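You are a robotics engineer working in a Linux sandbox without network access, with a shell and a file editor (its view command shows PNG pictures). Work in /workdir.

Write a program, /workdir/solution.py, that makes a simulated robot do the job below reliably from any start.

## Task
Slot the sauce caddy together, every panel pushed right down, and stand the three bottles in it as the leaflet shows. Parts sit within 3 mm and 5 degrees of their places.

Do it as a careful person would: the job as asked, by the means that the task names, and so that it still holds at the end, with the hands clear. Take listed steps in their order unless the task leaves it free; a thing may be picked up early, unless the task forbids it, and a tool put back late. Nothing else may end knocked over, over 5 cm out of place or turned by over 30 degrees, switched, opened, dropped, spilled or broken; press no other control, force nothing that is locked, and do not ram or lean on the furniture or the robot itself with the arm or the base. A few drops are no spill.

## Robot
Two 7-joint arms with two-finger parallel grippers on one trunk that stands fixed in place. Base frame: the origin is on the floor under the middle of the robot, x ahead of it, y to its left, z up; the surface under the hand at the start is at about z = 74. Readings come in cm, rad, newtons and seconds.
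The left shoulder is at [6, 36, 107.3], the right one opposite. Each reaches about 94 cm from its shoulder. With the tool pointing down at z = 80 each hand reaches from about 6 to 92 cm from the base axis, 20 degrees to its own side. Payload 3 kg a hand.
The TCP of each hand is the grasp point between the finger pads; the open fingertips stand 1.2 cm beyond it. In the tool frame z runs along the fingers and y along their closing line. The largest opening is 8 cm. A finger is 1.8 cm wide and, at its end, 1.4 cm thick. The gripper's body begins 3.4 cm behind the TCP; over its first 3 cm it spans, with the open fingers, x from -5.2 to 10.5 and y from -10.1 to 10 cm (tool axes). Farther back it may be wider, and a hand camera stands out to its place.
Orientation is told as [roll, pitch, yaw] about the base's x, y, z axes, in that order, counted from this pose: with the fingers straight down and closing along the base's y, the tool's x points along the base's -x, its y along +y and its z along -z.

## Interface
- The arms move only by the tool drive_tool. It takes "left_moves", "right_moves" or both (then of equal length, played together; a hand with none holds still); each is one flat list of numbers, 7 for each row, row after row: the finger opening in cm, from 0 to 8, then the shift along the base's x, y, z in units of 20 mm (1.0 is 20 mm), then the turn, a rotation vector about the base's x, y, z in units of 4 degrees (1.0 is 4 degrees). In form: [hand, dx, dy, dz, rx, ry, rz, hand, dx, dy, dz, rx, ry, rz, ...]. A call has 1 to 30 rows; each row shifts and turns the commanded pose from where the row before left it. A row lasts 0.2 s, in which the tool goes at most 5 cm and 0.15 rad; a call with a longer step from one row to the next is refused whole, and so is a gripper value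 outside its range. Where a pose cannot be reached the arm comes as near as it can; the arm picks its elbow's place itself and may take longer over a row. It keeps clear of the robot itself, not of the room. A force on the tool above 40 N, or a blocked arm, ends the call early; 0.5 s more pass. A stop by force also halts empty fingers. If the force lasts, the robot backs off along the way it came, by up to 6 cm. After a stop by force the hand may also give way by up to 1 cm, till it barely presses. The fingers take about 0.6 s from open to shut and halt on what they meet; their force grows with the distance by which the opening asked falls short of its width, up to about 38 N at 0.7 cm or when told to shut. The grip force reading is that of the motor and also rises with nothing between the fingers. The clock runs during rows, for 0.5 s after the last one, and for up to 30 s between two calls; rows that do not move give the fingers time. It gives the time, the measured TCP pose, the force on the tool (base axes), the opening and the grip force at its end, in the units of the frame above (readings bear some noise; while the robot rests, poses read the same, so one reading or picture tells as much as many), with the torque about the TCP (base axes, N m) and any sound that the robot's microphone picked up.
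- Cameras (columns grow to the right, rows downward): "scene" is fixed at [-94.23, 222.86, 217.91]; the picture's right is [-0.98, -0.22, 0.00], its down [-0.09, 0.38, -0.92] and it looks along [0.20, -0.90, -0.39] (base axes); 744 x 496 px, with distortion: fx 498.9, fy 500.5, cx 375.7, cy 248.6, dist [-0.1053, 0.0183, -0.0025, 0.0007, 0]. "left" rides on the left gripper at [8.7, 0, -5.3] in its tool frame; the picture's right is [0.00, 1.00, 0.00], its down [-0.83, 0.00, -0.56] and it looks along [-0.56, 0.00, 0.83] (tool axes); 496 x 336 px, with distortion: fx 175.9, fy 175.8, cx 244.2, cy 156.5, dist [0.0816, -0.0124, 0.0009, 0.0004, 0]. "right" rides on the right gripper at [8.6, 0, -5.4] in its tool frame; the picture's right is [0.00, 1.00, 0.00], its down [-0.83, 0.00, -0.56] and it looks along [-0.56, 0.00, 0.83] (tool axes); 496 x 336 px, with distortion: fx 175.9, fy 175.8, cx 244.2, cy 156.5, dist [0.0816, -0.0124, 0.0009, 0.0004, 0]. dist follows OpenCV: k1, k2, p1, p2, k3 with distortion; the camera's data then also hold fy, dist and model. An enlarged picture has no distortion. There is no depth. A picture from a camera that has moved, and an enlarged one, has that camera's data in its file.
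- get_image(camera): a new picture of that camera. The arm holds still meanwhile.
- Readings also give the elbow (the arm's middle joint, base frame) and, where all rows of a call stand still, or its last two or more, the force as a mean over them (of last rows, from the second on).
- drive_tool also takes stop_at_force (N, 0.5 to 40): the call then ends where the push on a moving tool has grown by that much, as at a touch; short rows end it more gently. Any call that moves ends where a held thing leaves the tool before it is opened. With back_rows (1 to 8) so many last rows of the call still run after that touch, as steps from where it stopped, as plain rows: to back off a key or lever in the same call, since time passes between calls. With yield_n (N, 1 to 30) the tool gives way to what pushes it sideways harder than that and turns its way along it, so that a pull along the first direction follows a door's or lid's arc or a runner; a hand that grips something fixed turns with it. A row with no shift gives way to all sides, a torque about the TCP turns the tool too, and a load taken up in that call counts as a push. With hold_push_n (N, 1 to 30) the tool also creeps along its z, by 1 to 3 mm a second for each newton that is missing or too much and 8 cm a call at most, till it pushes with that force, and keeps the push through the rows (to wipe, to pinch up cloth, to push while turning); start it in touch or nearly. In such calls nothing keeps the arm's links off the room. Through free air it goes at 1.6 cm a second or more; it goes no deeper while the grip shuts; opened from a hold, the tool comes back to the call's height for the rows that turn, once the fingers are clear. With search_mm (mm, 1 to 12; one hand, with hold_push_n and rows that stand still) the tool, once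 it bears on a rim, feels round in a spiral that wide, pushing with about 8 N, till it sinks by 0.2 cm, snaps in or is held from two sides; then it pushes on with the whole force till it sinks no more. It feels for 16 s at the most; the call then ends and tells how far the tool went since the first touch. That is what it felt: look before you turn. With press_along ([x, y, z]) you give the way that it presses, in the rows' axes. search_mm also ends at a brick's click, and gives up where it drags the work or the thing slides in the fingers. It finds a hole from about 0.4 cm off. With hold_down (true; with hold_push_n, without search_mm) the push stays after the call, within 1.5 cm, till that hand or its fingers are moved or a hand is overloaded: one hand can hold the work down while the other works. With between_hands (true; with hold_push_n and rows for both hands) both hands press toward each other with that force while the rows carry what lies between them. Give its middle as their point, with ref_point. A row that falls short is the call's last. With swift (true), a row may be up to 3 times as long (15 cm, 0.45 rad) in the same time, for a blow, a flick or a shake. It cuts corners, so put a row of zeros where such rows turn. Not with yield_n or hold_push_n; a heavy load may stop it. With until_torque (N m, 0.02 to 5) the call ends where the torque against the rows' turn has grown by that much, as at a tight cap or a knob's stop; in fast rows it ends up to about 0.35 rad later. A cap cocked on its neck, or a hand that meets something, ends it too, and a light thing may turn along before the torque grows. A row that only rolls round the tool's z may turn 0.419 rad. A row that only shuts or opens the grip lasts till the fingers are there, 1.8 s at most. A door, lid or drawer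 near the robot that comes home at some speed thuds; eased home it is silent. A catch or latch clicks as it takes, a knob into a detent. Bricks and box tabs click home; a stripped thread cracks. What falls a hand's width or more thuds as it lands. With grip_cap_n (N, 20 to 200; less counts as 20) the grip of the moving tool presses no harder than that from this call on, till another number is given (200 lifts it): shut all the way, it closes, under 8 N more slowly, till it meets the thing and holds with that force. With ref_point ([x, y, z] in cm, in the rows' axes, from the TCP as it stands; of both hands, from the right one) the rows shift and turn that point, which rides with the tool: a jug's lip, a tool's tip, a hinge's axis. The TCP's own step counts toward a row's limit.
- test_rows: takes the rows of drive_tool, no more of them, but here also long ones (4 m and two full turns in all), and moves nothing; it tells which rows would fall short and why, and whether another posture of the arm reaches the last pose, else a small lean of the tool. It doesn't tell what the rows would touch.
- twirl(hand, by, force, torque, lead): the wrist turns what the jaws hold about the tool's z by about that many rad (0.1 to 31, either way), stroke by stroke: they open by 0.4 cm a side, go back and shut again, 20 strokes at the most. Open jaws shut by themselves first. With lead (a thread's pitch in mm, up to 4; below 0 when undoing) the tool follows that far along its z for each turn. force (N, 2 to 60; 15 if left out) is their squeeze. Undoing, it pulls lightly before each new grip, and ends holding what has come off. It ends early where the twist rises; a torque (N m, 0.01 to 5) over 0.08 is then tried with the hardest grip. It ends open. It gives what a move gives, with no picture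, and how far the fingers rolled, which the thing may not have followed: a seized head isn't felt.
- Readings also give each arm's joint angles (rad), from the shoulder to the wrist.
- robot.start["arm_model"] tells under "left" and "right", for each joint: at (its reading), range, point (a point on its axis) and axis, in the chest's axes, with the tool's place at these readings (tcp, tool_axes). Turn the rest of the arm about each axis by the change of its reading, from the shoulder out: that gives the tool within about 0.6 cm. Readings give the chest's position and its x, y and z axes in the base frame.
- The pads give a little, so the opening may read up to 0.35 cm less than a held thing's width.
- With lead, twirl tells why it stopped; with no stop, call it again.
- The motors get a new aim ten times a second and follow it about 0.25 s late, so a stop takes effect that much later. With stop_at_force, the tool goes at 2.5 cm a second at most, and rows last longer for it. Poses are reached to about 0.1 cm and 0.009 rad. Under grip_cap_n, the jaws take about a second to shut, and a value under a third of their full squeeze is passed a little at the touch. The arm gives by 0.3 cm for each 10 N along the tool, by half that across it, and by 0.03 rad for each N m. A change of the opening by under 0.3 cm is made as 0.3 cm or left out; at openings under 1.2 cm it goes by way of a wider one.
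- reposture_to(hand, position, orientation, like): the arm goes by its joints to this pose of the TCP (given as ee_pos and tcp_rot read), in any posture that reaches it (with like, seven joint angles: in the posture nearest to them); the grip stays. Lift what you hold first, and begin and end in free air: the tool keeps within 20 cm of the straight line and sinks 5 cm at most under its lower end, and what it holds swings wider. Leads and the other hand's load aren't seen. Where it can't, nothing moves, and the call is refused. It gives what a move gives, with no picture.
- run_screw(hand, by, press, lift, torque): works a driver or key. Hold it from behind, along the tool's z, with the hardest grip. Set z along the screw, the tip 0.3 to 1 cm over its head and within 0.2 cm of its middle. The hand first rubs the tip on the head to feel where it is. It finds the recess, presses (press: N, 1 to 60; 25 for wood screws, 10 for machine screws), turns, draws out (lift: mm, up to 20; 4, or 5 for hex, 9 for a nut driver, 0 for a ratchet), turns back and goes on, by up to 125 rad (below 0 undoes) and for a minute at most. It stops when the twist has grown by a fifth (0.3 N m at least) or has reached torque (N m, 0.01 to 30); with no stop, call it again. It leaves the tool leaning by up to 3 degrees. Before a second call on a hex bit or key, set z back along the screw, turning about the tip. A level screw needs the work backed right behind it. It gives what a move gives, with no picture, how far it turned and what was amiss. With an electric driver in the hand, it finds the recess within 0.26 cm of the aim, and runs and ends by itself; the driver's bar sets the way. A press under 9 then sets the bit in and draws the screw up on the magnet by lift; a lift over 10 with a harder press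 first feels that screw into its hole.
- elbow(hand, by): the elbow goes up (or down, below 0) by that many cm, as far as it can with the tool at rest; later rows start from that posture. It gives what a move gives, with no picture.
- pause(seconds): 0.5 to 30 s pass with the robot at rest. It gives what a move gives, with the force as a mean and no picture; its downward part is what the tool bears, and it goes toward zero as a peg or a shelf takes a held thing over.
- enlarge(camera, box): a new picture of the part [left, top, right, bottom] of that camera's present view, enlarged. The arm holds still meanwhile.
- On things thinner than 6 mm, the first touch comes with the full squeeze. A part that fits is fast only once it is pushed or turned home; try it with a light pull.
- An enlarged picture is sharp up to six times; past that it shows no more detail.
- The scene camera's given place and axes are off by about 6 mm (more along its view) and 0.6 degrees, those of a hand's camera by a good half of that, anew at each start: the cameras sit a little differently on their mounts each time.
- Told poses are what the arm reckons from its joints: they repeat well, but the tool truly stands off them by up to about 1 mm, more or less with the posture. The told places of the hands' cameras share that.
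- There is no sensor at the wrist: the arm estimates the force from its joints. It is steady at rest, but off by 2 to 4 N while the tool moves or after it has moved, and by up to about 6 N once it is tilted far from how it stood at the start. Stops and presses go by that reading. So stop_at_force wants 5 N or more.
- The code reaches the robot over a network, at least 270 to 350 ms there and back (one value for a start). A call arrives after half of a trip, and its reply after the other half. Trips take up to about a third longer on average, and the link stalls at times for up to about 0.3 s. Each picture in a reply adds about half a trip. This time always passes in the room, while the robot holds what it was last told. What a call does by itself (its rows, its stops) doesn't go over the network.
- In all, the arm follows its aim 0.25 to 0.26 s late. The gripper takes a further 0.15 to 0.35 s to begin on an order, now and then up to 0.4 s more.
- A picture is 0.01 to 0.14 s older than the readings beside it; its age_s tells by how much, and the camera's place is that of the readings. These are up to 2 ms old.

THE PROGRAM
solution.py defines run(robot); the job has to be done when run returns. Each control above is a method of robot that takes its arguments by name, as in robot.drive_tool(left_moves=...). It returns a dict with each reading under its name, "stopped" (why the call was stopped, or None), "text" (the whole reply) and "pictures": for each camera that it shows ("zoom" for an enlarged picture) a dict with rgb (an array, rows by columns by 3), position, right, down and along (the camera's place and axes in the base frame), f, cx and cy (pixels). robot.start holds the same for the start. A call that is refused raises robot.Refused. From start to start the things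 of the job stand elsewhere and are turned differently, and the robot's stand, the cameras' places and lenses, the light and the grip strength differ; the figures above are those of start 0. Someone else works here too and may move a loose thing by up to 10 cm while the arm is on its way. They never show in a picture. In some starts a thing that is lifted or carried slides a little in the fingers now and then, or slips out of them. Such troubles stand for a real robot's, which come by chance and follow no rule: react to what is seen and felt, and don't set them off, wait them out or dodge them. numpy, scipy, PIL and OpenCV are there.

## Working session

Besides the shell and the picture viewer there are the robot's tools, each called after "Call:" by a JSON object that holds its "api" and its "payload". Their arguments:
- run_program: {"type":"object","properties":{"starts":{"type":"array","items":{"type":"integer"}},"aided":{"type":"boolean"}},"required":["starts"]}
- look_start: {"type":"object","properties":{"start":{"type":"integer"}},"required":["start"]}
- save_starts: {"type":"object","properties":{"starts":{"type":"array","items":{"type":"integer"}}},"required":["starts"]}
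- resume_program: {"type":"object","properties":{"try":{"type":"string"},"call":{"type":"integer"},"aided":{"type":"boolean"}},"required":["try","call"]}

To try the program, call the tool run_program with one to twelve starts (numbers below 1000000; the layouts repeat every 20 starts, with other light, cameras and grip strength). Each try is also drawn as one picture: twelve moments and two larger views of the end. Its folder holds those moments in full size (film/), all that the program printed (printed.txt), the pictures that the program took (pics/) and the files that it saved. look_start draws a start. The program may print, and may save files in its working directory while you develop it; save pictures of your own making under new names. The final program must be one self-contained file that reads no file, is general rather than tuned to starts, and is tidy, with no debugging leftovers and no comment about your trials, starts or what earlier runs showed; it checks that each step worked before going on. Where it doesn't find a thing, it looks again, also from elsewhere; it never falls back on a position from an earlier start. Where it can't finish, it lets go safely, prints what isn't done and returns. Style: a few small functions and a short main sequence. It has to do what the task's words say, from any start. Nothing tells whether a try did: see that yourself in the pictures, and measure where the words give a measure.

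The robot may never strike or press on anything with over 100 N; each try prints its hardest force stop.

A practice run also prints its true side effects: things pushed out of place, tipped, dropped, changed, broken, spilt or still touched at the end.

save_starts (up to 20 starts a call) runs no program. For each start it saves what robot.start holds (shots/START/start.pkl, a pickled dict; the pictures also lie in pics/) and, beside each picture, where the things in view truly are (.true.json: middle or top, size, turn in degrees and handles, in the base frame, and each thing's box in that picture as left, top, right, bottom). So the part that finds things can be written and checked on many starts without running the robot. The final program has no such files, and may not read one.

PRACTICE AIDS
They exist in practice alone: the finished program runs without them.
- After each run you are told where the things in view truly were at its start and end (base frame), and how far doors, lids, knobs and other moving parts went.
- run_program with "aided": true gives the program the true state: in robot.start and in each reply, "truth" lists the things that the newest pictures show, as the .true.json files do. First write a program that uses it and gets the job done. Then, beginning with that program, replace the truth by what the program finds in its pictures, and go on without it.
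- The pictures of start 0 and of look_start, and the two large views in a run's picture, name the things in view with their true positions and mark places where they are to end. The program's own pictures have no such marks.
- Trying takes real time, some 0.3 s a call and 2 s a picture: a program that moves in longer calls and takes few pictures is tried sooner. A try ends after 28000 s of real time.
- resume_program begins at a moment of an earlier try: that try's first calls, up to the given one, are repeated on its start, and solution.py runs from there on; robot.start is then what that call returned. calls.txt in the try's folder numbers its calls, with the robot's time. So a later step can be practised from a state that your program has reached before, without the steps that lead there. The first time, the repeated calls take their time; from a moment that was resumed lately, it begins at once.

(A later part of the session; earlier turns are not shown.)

Call:
{"api": "run_program", "payload": {"starts": [40,41,42,43,44,45,46,47,48,49], "aided": true}}

```text
start 40: the program ran to its end; ended at 719 s after 335 calls; force stops 0; side effects: none; picture: runs/022_start40/film.png
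truly, at the start (base frame, cm): caddy floor middle [63.0, -0.5, 74.7], turned 14.0 degrees; end panel middle [51.0, 32.4, 78.2], turned -86.0 degrees; divider panel middle [51.6, 23.2, 78.2], turned -86.0 degrees; divider panel middle [51.9, 18.6, 78.2], turned -86.0 degrees; end panel middle [51.3, 27.8, 78.2], turned -86.0 degrees; side rail middle [50.6, -29.5, 77.7], turned -117.0 degrees; side rail middle [56.0, -32.2, 77.7], turned -117.0 degrees; handle panel middle [63.1, -35.8, 81.5], turned -117.0 degrees; ketchup bottle middle [66.8, 17.2, 82.1], turned 51.0 degrees; mustard bottle middle [71.0, 49.0, 76.4], turned 5.0 degrees; mayonnaise bottle middle [68.9, 26.7, 82.1], turned -86.0 degrees; sauce caddy leaflet middle [91.3, -6.9, 87.3], turned -97.0 degrees; caddy rail board middle [59.5, -34.0, 75.2], turned -117.0 degrees; caddy divider board middle [58.0, 25.9, 75.4], turned -86.0 degrees
truly, at the end (base frame, cm): caddy floor middle [63.0, -0.7, 74.7], turned 15.0 degrees; end panel middle [53.2, -3.2, 77.7], turned -165.0 degrees; divider panel middle [59.7, -1.6, 77.6], turned -165.0 degrees; divider panel middle [66.3, 0.1, 77.6], turned -165.0 degrees; end panel middle [47.5, 0.5, 78.4], turned 15.0 degrees; side rail middle [50.6, -29.5, 77.7], turned -117.0 degrees; side rail middle [56.0, -32.2, 77.7], turned -117.0 degrees; handle panel middle [63.1, -35.8, 81.5], turned -117.0 degrees; ketchup bottle middle [66.7, 17.2, 82.1], turned 51.0 degrees; mustard bottle middle [71.0, 49.0, 76.4], turned 5.0 degrees; mayonnaise bottle middle [68.9, 26.6, 82.1], turned -86.0 degrees; caddy rail board middle [59.5, -34.0, 75.2], turned -117.0 degrees
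Setback: the left hand was stopped on its way.
Setback: the hands find no way to pass the end panel on.
Setback: the hands find no way to pass the end panel on.
Setback: the hands find no way to pass the end panel on.
Setback: the hands find no way to pass the end panel on.
Setback: the hands find no way to pass the end panel on.
Setback: the hands find no way to pass the end panel on.
Setback: the hands find no way to pass the end panel on.
Stopped: eight tries at the end panel failed. Not done: end panel, handle panel, side rail, side rail, ketchup bottle, mustard bottle, mayonnaise bottle

start 41: the program ran to its end; ended at 680 s after 424 calls; force stops 0; side effects: none; picture: runs/022_start41/film.png
truly, at the start (base frame, cm): caddy floor middle [57.8, -9.7, 74.7], turned -92.0 degrees; end panel middle [46.5, 26.4, 78.2], turned -94.0 degrees; divider panel middle [45.8, 17.2, 78.2], turned -94.0 degrees; divider panel middle [45.5, 12.7, 78.2], turned -94.0 degrees; end panel middle [46.2, 21.8, 78.2], turned -94.0 degrees; side rail middle [48.3, -40.6, 77.7], turned -85.0 degrees; side rail middle [54.3, -40.1, 77.7], turned -85.0 degrees; handle panel middle [62.3, -39.4, 81.5], turned -85.0 degrees; ketchup bottle middle [61.8, 8.2, 82.1], turned 97.0 degrees; mustard bottle middle [59.7, 25.9, 82.1], turned -82.0 degrees; mayonnaise bottle middle [63.5, 18.3, 82.1], turned -94.0 degrees; caddy rail board middle [58.3, -39.8, 75.2], turned -85.0 degrees; caddy divider board middle [52.5, 19.1, 75.4], turned -94.0 degrees; sauce caddy leaflet middle [88.5, -4.9, 87.3], turned -101.0 degrees
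truly, at the end (base frame, cm): caddy floor middle [58.0, -9.7, 74.7], turned -92.0 degrees; end panel middle [57.7, -19.9, 77.6], turned -92.0 degrees; divider panel middle [58.0, -13.1, 77.6], turned -92.0 degrees; divider panel middle [58.2, -6.3, 77.6], turned -92.0 degrees; end panel middle [48.3, 5.5, 75.5], turned 88.0 degrees; side rail middle [48.3, -40.6, 77.7], turned -85.0 degrees; side rail middle [54.3, -40.1, 77.7], turned -85.0 degrees; handle panel middle [62.3, -39.4, 81.5], turned -85.0 degrees; ketchup bottle middle [61.8, 8.4, 82.1], turned 96.0 degrees; mustard bottle middle [59.6, 25.9, 82.1], turned -82.0 degrees; mayonnaise bottle middle [63.5, 18.3, 82.1], turned -94.0 degrees; caddy rail board middle [58.3, -39.8, 75.2], turned -85.0 degrees
Setback: the end panel slid down in the fingers.
Setback: the left hand was stopped on its way.
Setback: the hands find no way to pass the end panel on.
Setback: the hands find no way to pass the end panel on.
Setback: the hands find no way to pass the end panel on.
Setback: the hands find no way to pass the end panel on.
Setback: the hands find no way to pass the end panel on.
Setback: the hands find no way to pass the end panel on.
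Setback: the hands find no way to pass the end panel on.
Stopped: eight tries at the end panel failed. Not done: end panel, handle panel, side rail, side rail, ketchup bottle, mustard bottle, mayonnaise bottle

start 42: the program ran to its end; ended at 1371 s after 636 calls; force stops 0; side effects: sc yellow on the floor; picture: runs/022_start42/film.png
truly, at the start (base frame, cm): caddy floor middle [59.9, 9.0, 74.7], turned -2.0 degrees; end panel middle [46.6, 41.0, 78.2], turned -89.0 degrees; divider panel middle [46.8, 31.8, 78.2], turned -89.0 degrees; divider panel middle [47.0, 27.2, 78.2], turned -89.0 degrees; end panel middle [46.7, 36.4, 78.2], turned -89.0 degrees; side rail middle [47.5, -26.3, 77.7], turned -94.0 degrees; side rail middle [53.4, -26.7, 77.7], turned -94.0 degrees; handle panel middle [61.4, -27.3, 81.5], turned -94.0 degrees; ketchup bottle middle [63.9, 24.1, 82.1], turned -99.0 degrees; mustard bottle middle [52.5, 56.3, 76.4], turned -176.0 degrees; mayonnaise bottle middle [64.3, 34.6, 82.1], turned -89.0 degrees; caddy divider board middle [53.3, 34.3, 75.4], turned -89.0 degrees; caddy rail board middle [57.4, -27.0, 75.2], turned -94.0 degrees; sauce caddy leaflet middle [84.0, 8.5, 87.3], turned -88.0 degrees
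truly, at the end (base frame, cm): caddy floor middle [56.4, 8.8, 74.7], turned -1.0 degrees; end panel middle [46.2, 9.1, 77.6], turned 178.0 degrees; divider panel middle [59.8, 8.7, 77.6], turned 178.0 degrees; divider panel middle [53.0, 8.9, 77.6], turned 178.0 degrees; end panel middle [66.6, 8.5, 77.6], turned 178.0 degrees; side rail middle [56.3, 2.6, 78.2], turned -1.0 degrees; side rail middle [56.6, 15.0, 78.2], turned 178.0 degrees; handle panel middle [56.4, 8.8, 82.0], turned 179.0 degrees; ketchup bottle middle [53.5, 27.8, 77.3], turned -172.0 degrees; mustard bottle middle [23.8, 60.4, 2.4], turned -73.0 degrees; mayonnaise bottle middle [64.2, 34.7, 82.1], turned -89.0 degrees; caddy divider board middle [53.2, 34.5, 75.4], turned -89.0 degrees; dehumidifier fan middle [68.0, -74.0, 91.0], turned to -0.0 degrees (shut 0.0, open 360.0)
truly, parts that move: dehumidifier fan turns from 0 (shut) to 360 (open) degrees: -0 at the start, -0 to -0 on the way, -0 at the end
Setback: the left hand was stopped on its way.
Setback: the left hand was stopped on its way.
Setback: the right hand was stopped on its way.
Setback: the hands find no way to pass the side rail on.
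Setback: the right hand was stopped on its way.
Setback: the left hand was stopped on its way.
Setback: no grip on the ketchup bottle leaves the hand room.
Setback: the left hand does not get where it should.
Setback: the hands find no way to pass the mustard bottle on.
Setback: the hands find no way to pass the mustard bottle on.
Setback: the hands find no way to pass the mustard bottle on.
Setback: the hands find no way to pass the mustard bottle on.
Setback: the hands find no way to pass the mustard bottle on.
Setback: the hands find no way to pass the mustard bottle on.
Setback: the hands find no way to pass the mustard bottle on.
Stopped: eight tries at the mustard bottle failed. Not done: ketchup bottle, mustard bottle, mayonnaise bottle
The hands are not parked: the left hand does not get where it should.

start 43: the program ran to its end; ended at 2774 s after 1313 calls; force stops 0; side effects: none; picture: runs/022_start43/film.png
truly, at the start (base frame, cm): caddy floor middle [65.6, -1.9, 74.7], turned -90.0 degrees; end panel middle [51.3, 33.7, 78.2], turned -90.0 degrees; divider panel middle [51.3, 24.5, 78.2], turned -90.0 degrees; divider panel middle [51.2, 19.9, 78.2], turned -90.0 degrees; end panel middle [51.3, 29.1, 78.2], turned -90.0 degrees; side rail middle [51.6, -31.2, 77.7], turned -90.0 degrees; side rail middle [57.6, -31.2, 77.7], turned -90.0 degrees; handle panel middle [65.6, -31.1, 81.5], turned -90.0 degrees; ketchup bottle middle [68.7, 19.2, 82.1], turned -90.0 degrees; mustard bottle middle [65.2, 48.4, 76.4], turned 2.0 degrees; mayonnaise bottle middle [68.8, 26.7, 82.1], turned -90.0 degrees; sauce caddy leaflet middle [90.0, -7.1, 87.3], turned -87.0 degrees; caddy divider board middle [57.8, 26.8, 75.4],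 turned -90.0 degrees; caddy rail board middle [61.6, -31.2, 75.2], turned -90.0 degrees
truly, at the end (base frame, cm): caddy floor middle [65.8, -1.9, 74.7], turned -90.0 degrees; end panel middle [65.9, -12.1, 77.6], turned -90.0 degrees; divider panel middle [65.9, -5.3, 77.6], turned -90.0 degrees; divider panel middle [65.8, 1.5, 77.6], turned -90.0 degrees; end panel middle [65.7, 8.3, 77.7], turned -90.0 degrees; side rail middle [72.0, -1.9, 78.2], turned -89.0 degrees; side rail middle [59.6, -1.9, 78.2], turned -90.0 degrees; handle panel middle [65.8, -1.9, 82.0], turned -90.0 degrees; ketchup bottle middle [63.1, 1.3, 83.7], turned -34.0 degrees; mustard bottle middle [65.2, 48.4, 76.4], turned 2.0 degrees; mayonnaise bottle middle [68.7, 26.6, 82.1], turned -90.0 degrees
Setback: the left hand was stopped on its way.
Setback: the right hand was stopped on its way.
Setback: the right hand was stopped on its way.
Setback: the left hand does not get where it should.
Setback: the left hand was stopped on its way.
Setback: the ketchup bottle is no longer where it was.
Setback: the ketchup bottle is no longer where it was.
Setback: the ketchup bottle is no longer where it was.
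Setback: the ketchup bottle is no longer where it was.
Setback: the ketchup bottle is no longer where it was.
Setback: the ketchup bottle is no longer where it was.
Setback: the ketchup bottle is no longer where it was.
Stopped: eight tries at the ketchup bottle failed. Not done: ketchup bottle, mustard bottle, mayonnaise bottle

start 44: the program ran to its end; ended at 421 s after 251 calls; force stops 1, the hardest at 40 N; side effects: none; picture: runs/022_start44/film.png
truly, at the start (base frame, cm): caddy floor middle [54.2, -6.5, 74.7], turned -91.0 degrees; end panel middle [44.9, 30.8, 78.2], turned -96.0 degrees; divider panel middle [44.0, 21.6, 78.2], turned -96.0 degrees; divider panel middle [43.5, 17.0, 78.2], turned -96.0 degrees; end panel middle [44.4, 26.2, 78.2], turned -96.0 degrees; side rail middle [42.0, -36.5, 77.7], turned -96.0 degrees; side rail middle [48.0, -37.1, 77.7], turned -96.0 degrees; handle panel middle [55.9, -37.9, 81.5], turned -96.0 degrees; ketchup bottle middle [64.2, 14.0, 82.1], turned 85.0 degrees; mustard bottle middle [65.9, 31.3, 82.1], turned 158.0 degrees; mayonnaise bottle middle [65.2, 21.7, 82.1], turned 27.0 degrees; sauce caddy leaflet middle [84.2, -12.3, 87.3], turned -93.0 degrees; caddy rail board middle [51.9, -37.5, 75.2], turned -96.0 degrees; caddy divider board middle [50.7, 23.2, 75.4], turned -96.0 degrees
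truly, at the end (base frame, cm): caddy floor middle [54.2, -6.6, 74.7], turned -91.0 degrees; end panel middle [44.9, 30.8, 78.2], turned -96.0 degrees; divider panel middle [53.4, -12.1, 75.7], turned 73.0 degrees; divider panel middle [43.5, 17.0, 78.2], turned -96.0 degrees; end panel middle [44.4, 26.2, 78.2], turned -96.0 degrees; side rail middle [42.0, -36.5, 77.7], turned -96.0 degrees; side rail middle [48.0, -37.1, 77.7], turned -96.0 degrees; handle panel middle [55.9, -37.9, 81.5], turned -96.0 degrees; ketchup bottle middle [64.2, 14.0, 82.1], turned 85.0 degrees; mustard bottle middle [65.9, 31.3, 82.1], turned 158.0 degrees; mayonnaise bottle middle [65.2, 21.7, 82.1], turned 27.0 degrees; caddy rail board middle [51.9, -37.5, 75.2], turned -96.0 degrees
Setback: the left hand was stopped on its way.
Setback: the divider panel slipped out of the fingers.
Setback: the hands find no way to pass the divider panel on.
Setback: the hands find no way to pass the divider panel on.
Setback: the hands find no way to pass the divider panel on.
Setback: the hands find no way to pass the divider panel on.
Setback: the hands find no way to pass the divider panel on.
Setback: the hands find no way to pass the divider panel on.
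Stopped: eight tries at the divider panel failed. Not done: divider panel, divider panel, end panel, end panel, handle panel, side rail, side rail, ketchup bottle, mustard bottle, mayonnaise bottle

start 45: the program ran to its end; ended at 664 s after 362 calls; force stops 0; side effects: none; picture: runs/022_start45/film.png
truly, at the start (base frame, cm): caddy floor middle [58.5, -1.3, 74.7], turned -177.0 degrees; end panel middle [52.2, 43.2, 78.2], turned -92.0 degrees; divider panel middle [51.9, 34.0, 78.2], turned -92.0 degrees; divider panel middle [51.8, 29.4, 78.2], turned -92.0 degrees; end panel middle [52.1, 38.6, 78.2], turned -92.0 degrees; side rail middle [56.7, -29.8, 77.7], turned -89.0 degrees; side rail middle [62.7, -29.7, 77.7], turned -89.0 degrees; handle panel middle [70.7, -29.6, 81.5], turned -89.0 degrees; ketchup bottle middle [72.6, 26.7, 82.1], turned -56.0 degrees; mustard bottle middle [64.7, 43.1, 82.1], turned -159.0 degrees; mayonnaise bottle middle [69.5, 35.8, 82.1], turned -92.0 degrees; caddy divider board middle [58.5, 36.1, 75.4], turned -92.0 degrees; caddy rail board middle [66.7, -29.7, 75.2], turned -89.0 degrees
truly, at the end (base frame, cm): caddy floor middle [58.5, -1.1, 74.7], turned -178.0 degrees; end panel middle [48.3, -1.5, 77.6], turned -178.0 degrees; divider panel middle [55.1, -1.3, 77.6], turned -178.0 degrees; divider panel middle [61.9, -1.0, 77.6], turned -178.0 degrees; end panel middle [68.7, -0.7, 77.7], turned -177.0 degrees; side rail middle [58.9, -9.8, 80.0], turned -165.0 degrees; side rail middle [62.6, -29.7, 77.7], turned -89.0 degrees; handle panel middle [58.5, -1.1, 82.0], turned -178.0 degrees; ketchup bottle middle [72.6, 26.7, 82.1], turned -56.0 degrees; mustard bottle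 middle [64.7, 43.1, 82.1], turned -160.0 degrees; mayonnaise bottle middle [69.5, 35.8, 82.1], turned -92.0 degrees; caddy divider board middle [58.5, 36.1, 75.4], turned -92.0 degrees
Setback: the left hand was stopped on its way.
Setback: the right hand was stopped on its way.
Setback: the hands find no way to pass the side rail on.
Setback: the hands find no way to pass the side rail on.
Setback: the hands find no way to pass the side rail on.
Setback: the hands find no way to pass the side rail on.
Setback: the hands find no way to pass the side rail on.
Setback: the hands find no way to pass the side rail on.
Setback: the hands find no way to pass the side rail on.
Stopped: eight tries at the side rail failed. Not done: side rail, side rail, ketchup bottle, mustard bottle, mayonnaise bottle

start 46: the program ran to its end; ended at 1144 s after 558 calls; force stops 0; side effects: none; picture: runs/022_start46/film.png
truly, at the start (base frame, cm): caddy floor middle [69.6, -5.3, 74.7], turned -178.0 degrees; end panel middle [57.4, 33.3, 78.2], turned -97.0 degrees; divider panel middle [56.3, 24.1, 78.2], turned -97.0 degrees; divider panel middle [55.8, 19.6, 78.2], turned -97.0 degrees; end panel middle [56.8, 28.7, 78.2], turned -97.0 degrees; side rail middle [57.1, -29.4, 77.7], turned -101.0 degrees; side rail middle [63.0, -30.6, 77.7], turned -101.0 degrees; handle panel middle [70.9, -32.1, 81.5], turned -101.0 degrees; ketchup bottle middle [70.7, 15.1, 82.1], turned 54.0 degrees; mustard bottle middle [72.9, 34.7, 82.1], turned 89.0 degrees; mayonnaise bottle middle [74.0, 24.4, 82.1], turned -97.0 degrees; caddy divider board middle [63.0, 25.7, 75.4], turned -97.0 degrees; caddy rail board middle [66.9, -31.3, 75.2], turned -101.0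 degrees; sauce caddy leaflet middle [95.2, -13.8, 87.3], turned -93.0 degrees
truly, at the end (base frame, cm): caddy floor middle [67.9, -5.6, 74.7], turned -178.0 degrees; end panel middle [78.1, -5.3, 77.6], turned 2.0 degrees; divider panel middle [64.5, -5.7, 77.6], turned -178.0 degrees; divider panel middle [71.3, -5.5, 77.6], turned -178.0 degrees; end panel middle [57.7, -6.0, 77.6], turned -178.0 degrees; side rail middle [68.1, -11.8, 78.2], turned -178.0 degrees; side rail middle [67.6, 0.6, 78.2], turned -178.0 degrees; handle panel middle [67.9, -5.6, 82.0], turned -178.0 degrees; ketchup bottle middle [74.5, -2.2, 82.6], turned -2.0 degrees; mustard bottle middle [67.6, -2.4, 82.6], turned 31.0 degrees; mayonnaise bottle middle [60.9, -2.8, 82.6], turned 36.0 degrees
Setback: the left hand was stopped on its way.
Setback: the right hand was stopped on its way.
Setback: the right hand was stopped on its way.
Setback: the left hand was stopped on its way.
Setback: the left hand was stopped on its way.

start 47: the program ran to its end; ended at 369 s after 284 calls; force stops 0; side effects: none; picture: runs/022_start47/film.png
truly, at the start (base frame, cm): caddy floor middle [64.4, -1.3, 74.7], turned -116.0 degrees; end panel middle [50.7, 35.3, 78.2], turned -86.0 degrees; divider panel middle [51.4, 26.1, 78.2], turned -86.0 degrees; divider panel middle [51.7, 21.5, 78.2], turned -86.0 degrees; end panel middle [51.0, 30.7, 78.2], turned -86.0 degrees; side rail middle [51.2, -31.9, 77.7], turned -85.0 degrees; side rail middle [57.2, -31.4, 77.7], turned -85.0 degrees; handle panel middle [65.1, -30.7, 81.5], turned -85.0 degrees; ketchup bottle middle [65.8, 19.1, 82.1], turned -76.0 degrees; mustard bottle middle [67.4, 41.0, 82.1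], turned -22.0 degrees; mayonnaise bottle middle [68.7, 29.6, 82.1], turned -86.0 degrees; caddy rail board middle [61.2, -31.0, 75.2], turned -85.0 degrees; caddy divider board middle [57.7, 28.8, 75.4], turned -86.0 degrees; sauce caddy leaflet middle [93.0, -7.3, 87.3], turned -85.0 degrees
truly, at the end (base frame, cm): caddy floor middle [64.4, -1.3, 74.7], turned -116.0 degrees; end panel middle [50.7, 35.3, 78.2], turned -86.0 degrees; divider panel middle [51.4, 26.1, 78.2], turned -86.0 degrees; divider panel middle [55.4, 0.4, 75.6], turned -26.0 degrees; end panel middle [51.0, 30.7, 78.2], turned -86.0 degrees; side rail middle [51.2, -31.9, 77.7], turned -85.0 degrees; side rail middle [57.2, -31.4, 77.7], turned -85.0 degrees; handle panel middle [65.1, -30.7, 81.5], turned -85.0 degrees; ketchup bottle middle [65.8, 19.1, 82.1], turned -76.0 degrees; mustard bottle middle [67.4, 41.0, 82.1], turned -22.0 degrees
Setback: the left hand was stopped on its way.
Setback: the hands find no way to pass the divider panel on.
Setback: the hands find no way to pass the divider panel on.
Setback: the hands find no way to pass the divider panel on.
Setback: the hands find no way to pass the divider panel on.
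Setback: the hands find no way to pass the divider panel on.
Setback: the hands find no way to pass the divider panel on.
Setback: the hands find no way to pass the divider panel on.
Stopped: eight tries at the divider panel failed. Not done: divider panel, divider panel, end panel, end panel, handle panel, side rail, side rail, ketchup bottle, mustard bottle, mayonnaise bottle

start 48: the program ran to its end; ended at 1356 s after 667 calls; force stops 1, the hardest at 40 N; side effects: none; picture: runs/022_start48/film.png
truly, at the start (base frame, cm): caddy floor middle [57.8, 2.7, 74.7], turned -82.0 degrees; end panel middle [47.8, 41.0, 78.2], turned -89.0 degrees; divider panel middle [48.0, 31.8, 78.2], turned -89.0 degrees; divider panel middle [48.1, 27.2, 78.2], turned -89.0 degrees; end panel middle [47.9, 36.4, 78.2], turned -89.0 degrees; side rail middle [49.1, -26.0, 77.7], turned -93.0 degrees; side rail middle [55.1, -26.3, 77.7], turned -93.0 degrees; handle panel middle [63.1, -26.7, 81.5], turned -93.0 degrees; ketchup bottle middle [65.6, 27.1, 82.1], turned -89.0 degrees; mustard bottle middle [68.1, 45.2, 82.1], turned -93.0 degrees; mayonnaise bottle middle [65.4, 34.6, 82.1], turned -89.0 degrees; caddy divider board middle [54.4, 34.3, 75.4], turned -89.0 degrees; caddy rail board middle [59.1, -26.5, 75.2], turned -93.0 degrees; sauce caddy leaflet middle [88.1, 3.0, 87.3], turned -101.0 degrees
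truly, at the end (base frame, cm): caddy floor middle [58.0, 2.5, 74.7], turned -82.0 degrees; end panel middle [59.5, -7.6, 77.6], turned -82.0 degrees; divider panel middle [58.5, -0.9, 77.6], turned -82.0 degrees; divider panel middle [57.4, 5.8, 77.6], turned -82.0 degrees; end panel middle [56.4, 12.6, 77.6], turned -82.0 degrees; side rail middle [64.1, 3.4, 78.2], turned -81.0 degrees; side rail middle [51.8, 1.6, 78.2], turned -81.0 degrees; handle panel middle [58.0, 2.5, 82.0], turned -82.0 degrees; ketchup bottle middle [53.9, 8.6, 82.6], turned -50.0 degrees; mustard bottle middle [55.0, 1.9, 82.6], turned -35.0 degrees; mayonnaise bottle middle [55.8, -4.6, 82.6], turned -17.0 degrees; caddy divider board middle [54.4, 34.6, 75.4], turned -89.0 degrees; dehumidifier fan middle [68.0, -74.0, 91.0], turned to -0.0 degrees (shut 0.0, open 360.0)
truly, parts that move: dehumidifier fan turns from 0 (shut) to 360 (open) degrees: -0 at the start, -0 to -0 on the way, -0 at the end
Setback: the left hand was stopped on its way.
Setback: the right hand was stopped on its way.
Setback: the right hand was stopped on its way.
Setback: the right hand was stopped on its way.
Setback: the left hand was stopped on its way.
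Setback: the left hand was stopped on its way.
Setback: the left hand was stopped on its way.

start 49: the program ran to its end; ended at 1441 s after 660 calls; force stops 0; side effects: none; picture: runs/022_start49/film.png
truly, at the start (base frame, cm): caddy floor middle [58.0, 6.0, 74.7], turned -90.0 degrees; end panel middle [49.3, 40.0, 78.2], turned -91.0 degrees; divider panel middle [49.1, 30.8, 78.2], turned -91.0 degrees; divider panel middle [49.0, 26.2, 78.2], turned -91.0 degrees; end panel middle [49.2, 35.4, 78.2], turned -91.0 degrees; side rail middle [48.6, -20.5, 77.7], turned -91.0 degrees; side rail middle [54.6, -20.6, 77.7], turned -91.0 degrees; handle panel middle [62.6, -20.7, 81.5], turned -91.0 degrees; ketchup bottle middle [65.2, 22.3, 82.1], turned 8.0 degrees; mustard bottle middle [61.9, 43.1, 82.1], turned -156.0 degrees; mayonnaise bottle middle [66.7, 32.7, 82.1], turned -91.0 degrees; caddy rail board middle [58.6, -20.6, 75.2], turned -91.0 degrees; caddy divider board middle [55.7, 32.9, 75.4], turned -91.0 degrees; sauce caddy leaflet middle [86.1, 5.3, 87.3], turned -90.0 degrees
truly, at the end (base frame, cm): caddy floor middle [58.1, 6.0, 74.7], turned -90.0 degrees; end panel middle [58.1, -4.3, 77.7], turned -90.0 degrees; divider panel middle [58.1, 2.6, 77.6], turned -90.0 degrees; divider panel middle [58.1, 9.4, 77.7], turned -90.0 degrees; end panel middle [58.1, 16.2, 77.6], turned -90.0 degrees; side rail middle [64.3, 6.0, 78.2], turned -90.0 degrees; side rail middle [51.9, 6.0, 78.2], turned -90.0 degrees; handle panel middle [58.0, 6.0, 82.0], turned -90.0 degrees; ketchup bottle middle [55.0, 12.7, 82.6], turned 55.0 degrees; mustard bottle middle [55.0, 6.1, 82.6], turned -118.0 degrees; mayonnaise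 bottle middle [54.2, -2.2, 82.9], turned -148.0 degrees; caddy divider board middle [55.7, 33.0, 75.4], turned -91.0 degrees; dehumidifier fan middle [68.0, -74.0, 91.0], turned to -0.0 degrees (shut 0.0, open 360.0)
truly, parts that move: dehumidifier fan turns from 0 (shut) to 360 (open) degrees: -0 at the start, -0 to -0 on the way, -0 at the end
Setback: the left hand was stopped on its way.
Setback: the right hand was stopped on its way.
Setback: the right hand was stopped on its way.
Setback: the left hand was stopped on its way.
Setback: the left hand was stopped on its way.
Setback: the mayonnaise bottle is not to be seen.
Setback: no grip on the mayonnaise bottle leaves the hand room.
Setback: no grip on the mayonnaise bottle leaves the hand room.
Setback: no grip on the mayonnaise bottle leaves the hand room.
Setback: no grip on the mayonnaise bottle leaves the hand room.
Setback: no grip on the mayonnaise bottle leaves the hand room.
Setback: no grip on the mayonnaise bottle leaves the hand room.
Stopped: eight tries at the mayonnaise bottle failed. Not done: mayonnaise bottle
```

```bash
cd /workdir && python3 dev/digest.py 022
```

```text
##### 022_start40
 | div | end L1.63 DROP@166 f:end(64,13,74 t78 0.78 e0.1) DRAG@190 f:end(59,13,75 t88 0.78 e0.1) DRAG@214 f:end(51,12,74 t90 0.78 e0.1) DRAG@239 f:end(46,12,74 t90 0.77 e0.1) l17 MEET !295[hands find no way to pass end on] !300[hands find no way to pass end on] !305[hands find no way to pass end on] !310[hands find no way to pass end on] !315[hands find no way to pass end on] !320[hands find no way to pass end on] !325[hands find no way to pass end on] real 1730 s cpu 392 s
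##### 022_start41
 | div | end h@130(0.73 e0.1 #3) SLIP@131 !133[end slid down in fingers] f:end(47,26,76 t0 0.76 e0.1) DROP@190 f:end(56,4,76 t38 0.73 e0.1) DRAG@214 f:end(47,3,76 t93 0.77 e0.2) r13 !272[hands find no way to pass end on] !296[hands find no way to pass end on] !320[hands find no way to pass end on] !344[hands find no way to pass end on] !368[hands find no way to pass end on] !392[hands find no way to pass end on] !416[hands find no way to pass end on] real 1597 s cpu 332 s
##### 022_start42
 | div room | end SLIP@129 f:end(46,37,76 t0 0.72 e0.2) DROP@163 f:end(59,19,76 t57 0.73 e0.2) DRAG@187 f:end(56,20,75 t90 0.75 e0.1) l23 MEET | han DROP@303 f:han(62,-12,74 t83 0.77 e0.1) r27 MEET | sid !386[hands find no way to pass rail on] DROP@415 f:sid(56,-3,74 t90 0.76 e0.2) DRAG@441 f:sid(55,-5,74 t90 0.82 e0.1) DRAG@465 f:sid(53,-5,74 t90 0.82 e0.1) r25 MEET | ket DROP@545 f:ket(54,21,77 t90 0.74 e0.1) !570[no grip on ketchup leaves hand roo] | mus l8 !587[left hand does not get where it sh] !593[hands find no way to pass mustard ] !598[hands find no way to pass mustard ] !603[hands find no way to pass mustard ] !608[hands find no way to pass mustard ] !613[hands find no way to pass mustard ] !618[hands find no way to pass mustard ] !623[hands find no way to pass mustard ] real 2695 s cpu 734 s
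##### 022_start43
 | div | end DROP@153 f:end(61,12,75 t0 0.78 e0.2) | han DROP@217 f:han(66,-19,77 t8 0.72 e0.1) | sid DROP@306 f:sid(58,-16,76 t87 0.8 e0.1) r18 MEET !374[left hand does not get where it sh] | ket DROP@399 nf0.43 nf0.42 nf0.46 nf0.56 nf0.38 f:ket(63,5,75 t69 0.52 e4.0) !528[ketchup is no longer where it was] nf0.42 nf0.47 nf0.54 nf0.53 nf0.34 f:ket(63,5,75 t69 0.53 e3.5) !654[ketchup is no longer where it was] nf0.39 nf0.39 nf0.5  nf0.52 nf0.36 f:ket(63,5,76 t69 0.52 e4.1) !781[ketchup is no longer where it was] nf0.4  nf0.46 nf0.53 nf0.76 nf0.34 f:ket(63,5,76 t69 0.5 e4.1) !909[ketchup is no longer where it was] nf0.4  nf0.37 nf0.48 nf0.61 nf0.35 f:ket(63,5,75 t69 0.51 e3.8 seated) !1034[ketchup is no longer where it was] nf0.43 nf0.38 nf0.52 nf0.54 nf0.35 f:ket(63,5,75 t69 0.51 e4.1) !1159[ketchup is no longer where it was] nf0.41 nf0.41 nf0.49 nf0.77 nf0.39 nf0.41 f:ket(64,4,75 t69 0.76 e2.7) !1306[ketchup is no longer where it was] real 3730 s cpu 1173 s
##### 022_start44
 | div DROP@75 f:div(54,-10,76 t90 0.66 e0.1) l16 FORCE@110 !112[divider slipped out of fingers] f:div(54,-10,76 t90 0.65 e0.1) l14 !162[hands find no way to pass divider ] !178[hands find no way to pass divider ] !194[hands find no way to pass divider ] !210[hands find no way to pass divider ] !227[hands find no way to pass divider ] !243[hands find no way to pass divider ] real 1097 s cpu 239 s
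##### 022_start45
 | div | end DROP@155 f:end(69,3,76 t108 0.72 e0.1) l13 MEET | han | sid DROP@262 f:sid(60,-10,77 t17 0.77 e0.1) l22 !304[hands find no way to pass rail on] !312[hands find no way to pass rail on] !320[hands find no way to pass rail on] !328[hands find no way to pass rail on] !336[hands find no way to pass rail on] !344[hands find no way to pass rail on] !352[hands find no way to pass rail on] real 1486 s cpu 259 s
##### 022_start46
 | div room | end l7 DROP@157 f:end(54,13,75 t67 0.75 e0.1) l16 MEET | han DROP@237 f:han(69,-14,81 t90 0.76 e0.1) r17 MEET | sid DROP@317 f:sid(62,-22,75 t1 0.75 e0.1) | ket DROP@409 f:ket(72,6,74 t0 0.82 e0.1) 0.06 | mus l5 0.18 | may DROP@484 f:may(55,3,77 t88 0.68 e0.0) l17 0.09 real 2206 s cpu 460 s
##### 022_start47
 | div DROP@74 f:div(56,2,76 t89 0.72 e0.1) l12 !132[hands find no way to pass divider ] !156[hands find no way to pass divider ] !180[hands find no way to pass divider ] !204[hands find no way to pass divider ] !228[hands find no way to pass divider ] !252[hands find no way to pass divider ] !276[hands find no way to pass divider ] real 801 s cpu 170 s
##### 022_start48
 | div | end DROP@156 f:end(52,24,76 t103 0.79 e0.0) l12 MEET | han | sid DROP@267 f:sid(61,-2,81 t0 0.74 e0.0) DROP@331 f:sid(53,-14,79 t92 0.76 e0.2) r15 h@365(0.69 e0.1 #3) SLIP@366 f:sid(53,-14,79 t92 0.78 e0.1) r15 MEET h@420(0.93 e0.6 #0) | ket 0.14 | mus l6 SLIP@462 f:mus(68,45,75 t0 0.81 e0.2) l6 DROP@496 f:mus(67,41,75 t0 0.79 e0.2) l6 0.14 | may DROP@552 f:may(62,21,77 t86 0.71 e0.1) DRAG@576 FORCE@579 f:may(62,21,76 t90 0.83 e0.0) DRAG@598 f:may(54,21,76 t90 0.86 e0.1) l8 0.10 real 2497 s cpu 595 s
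##### 022_start49
 | div | end DROP@127 f:end(51,31,76 t0 0.73 e0.1) | han DROP@215 f:han(62,-13,78 t15 0.71 e0.1) | sid DROP@297 f:sid(54,-17,77 t0 0.73 e0.1) | ket 0.14 | mus l5 DROP@380 f:mus(59,26,75 t0 0.76 e0.1) l5 0.09 | may DROP@435 f:may(78,-14,76 t21 0.57 e23.9) DRAG@461 FORCE@464 nf0.44 nf0.48 nf0.42 nf0.71 nf0.46 nf0.46 nf0.28 !600[mayonnaise is not to be seen] nf0.43 f:may(79,6,76 t22 0.5 e24.7) DRAG@642 !642[no grip on mayonnaise leaves hand ] DRAG@644 !644[no grip on mayonnaise leaves hand ] DRAG@646 !646[no grip on mayonnaise leaves hand ] DRAG@648 !648[no grip on mayonnaise leaves hand ] DRAG@650 !650[no grip on mayonnaise leaves hand ] DRAG@652 !652[no grip on mayonnaise leaves hand ] real 2476 s cpu 687 s
```

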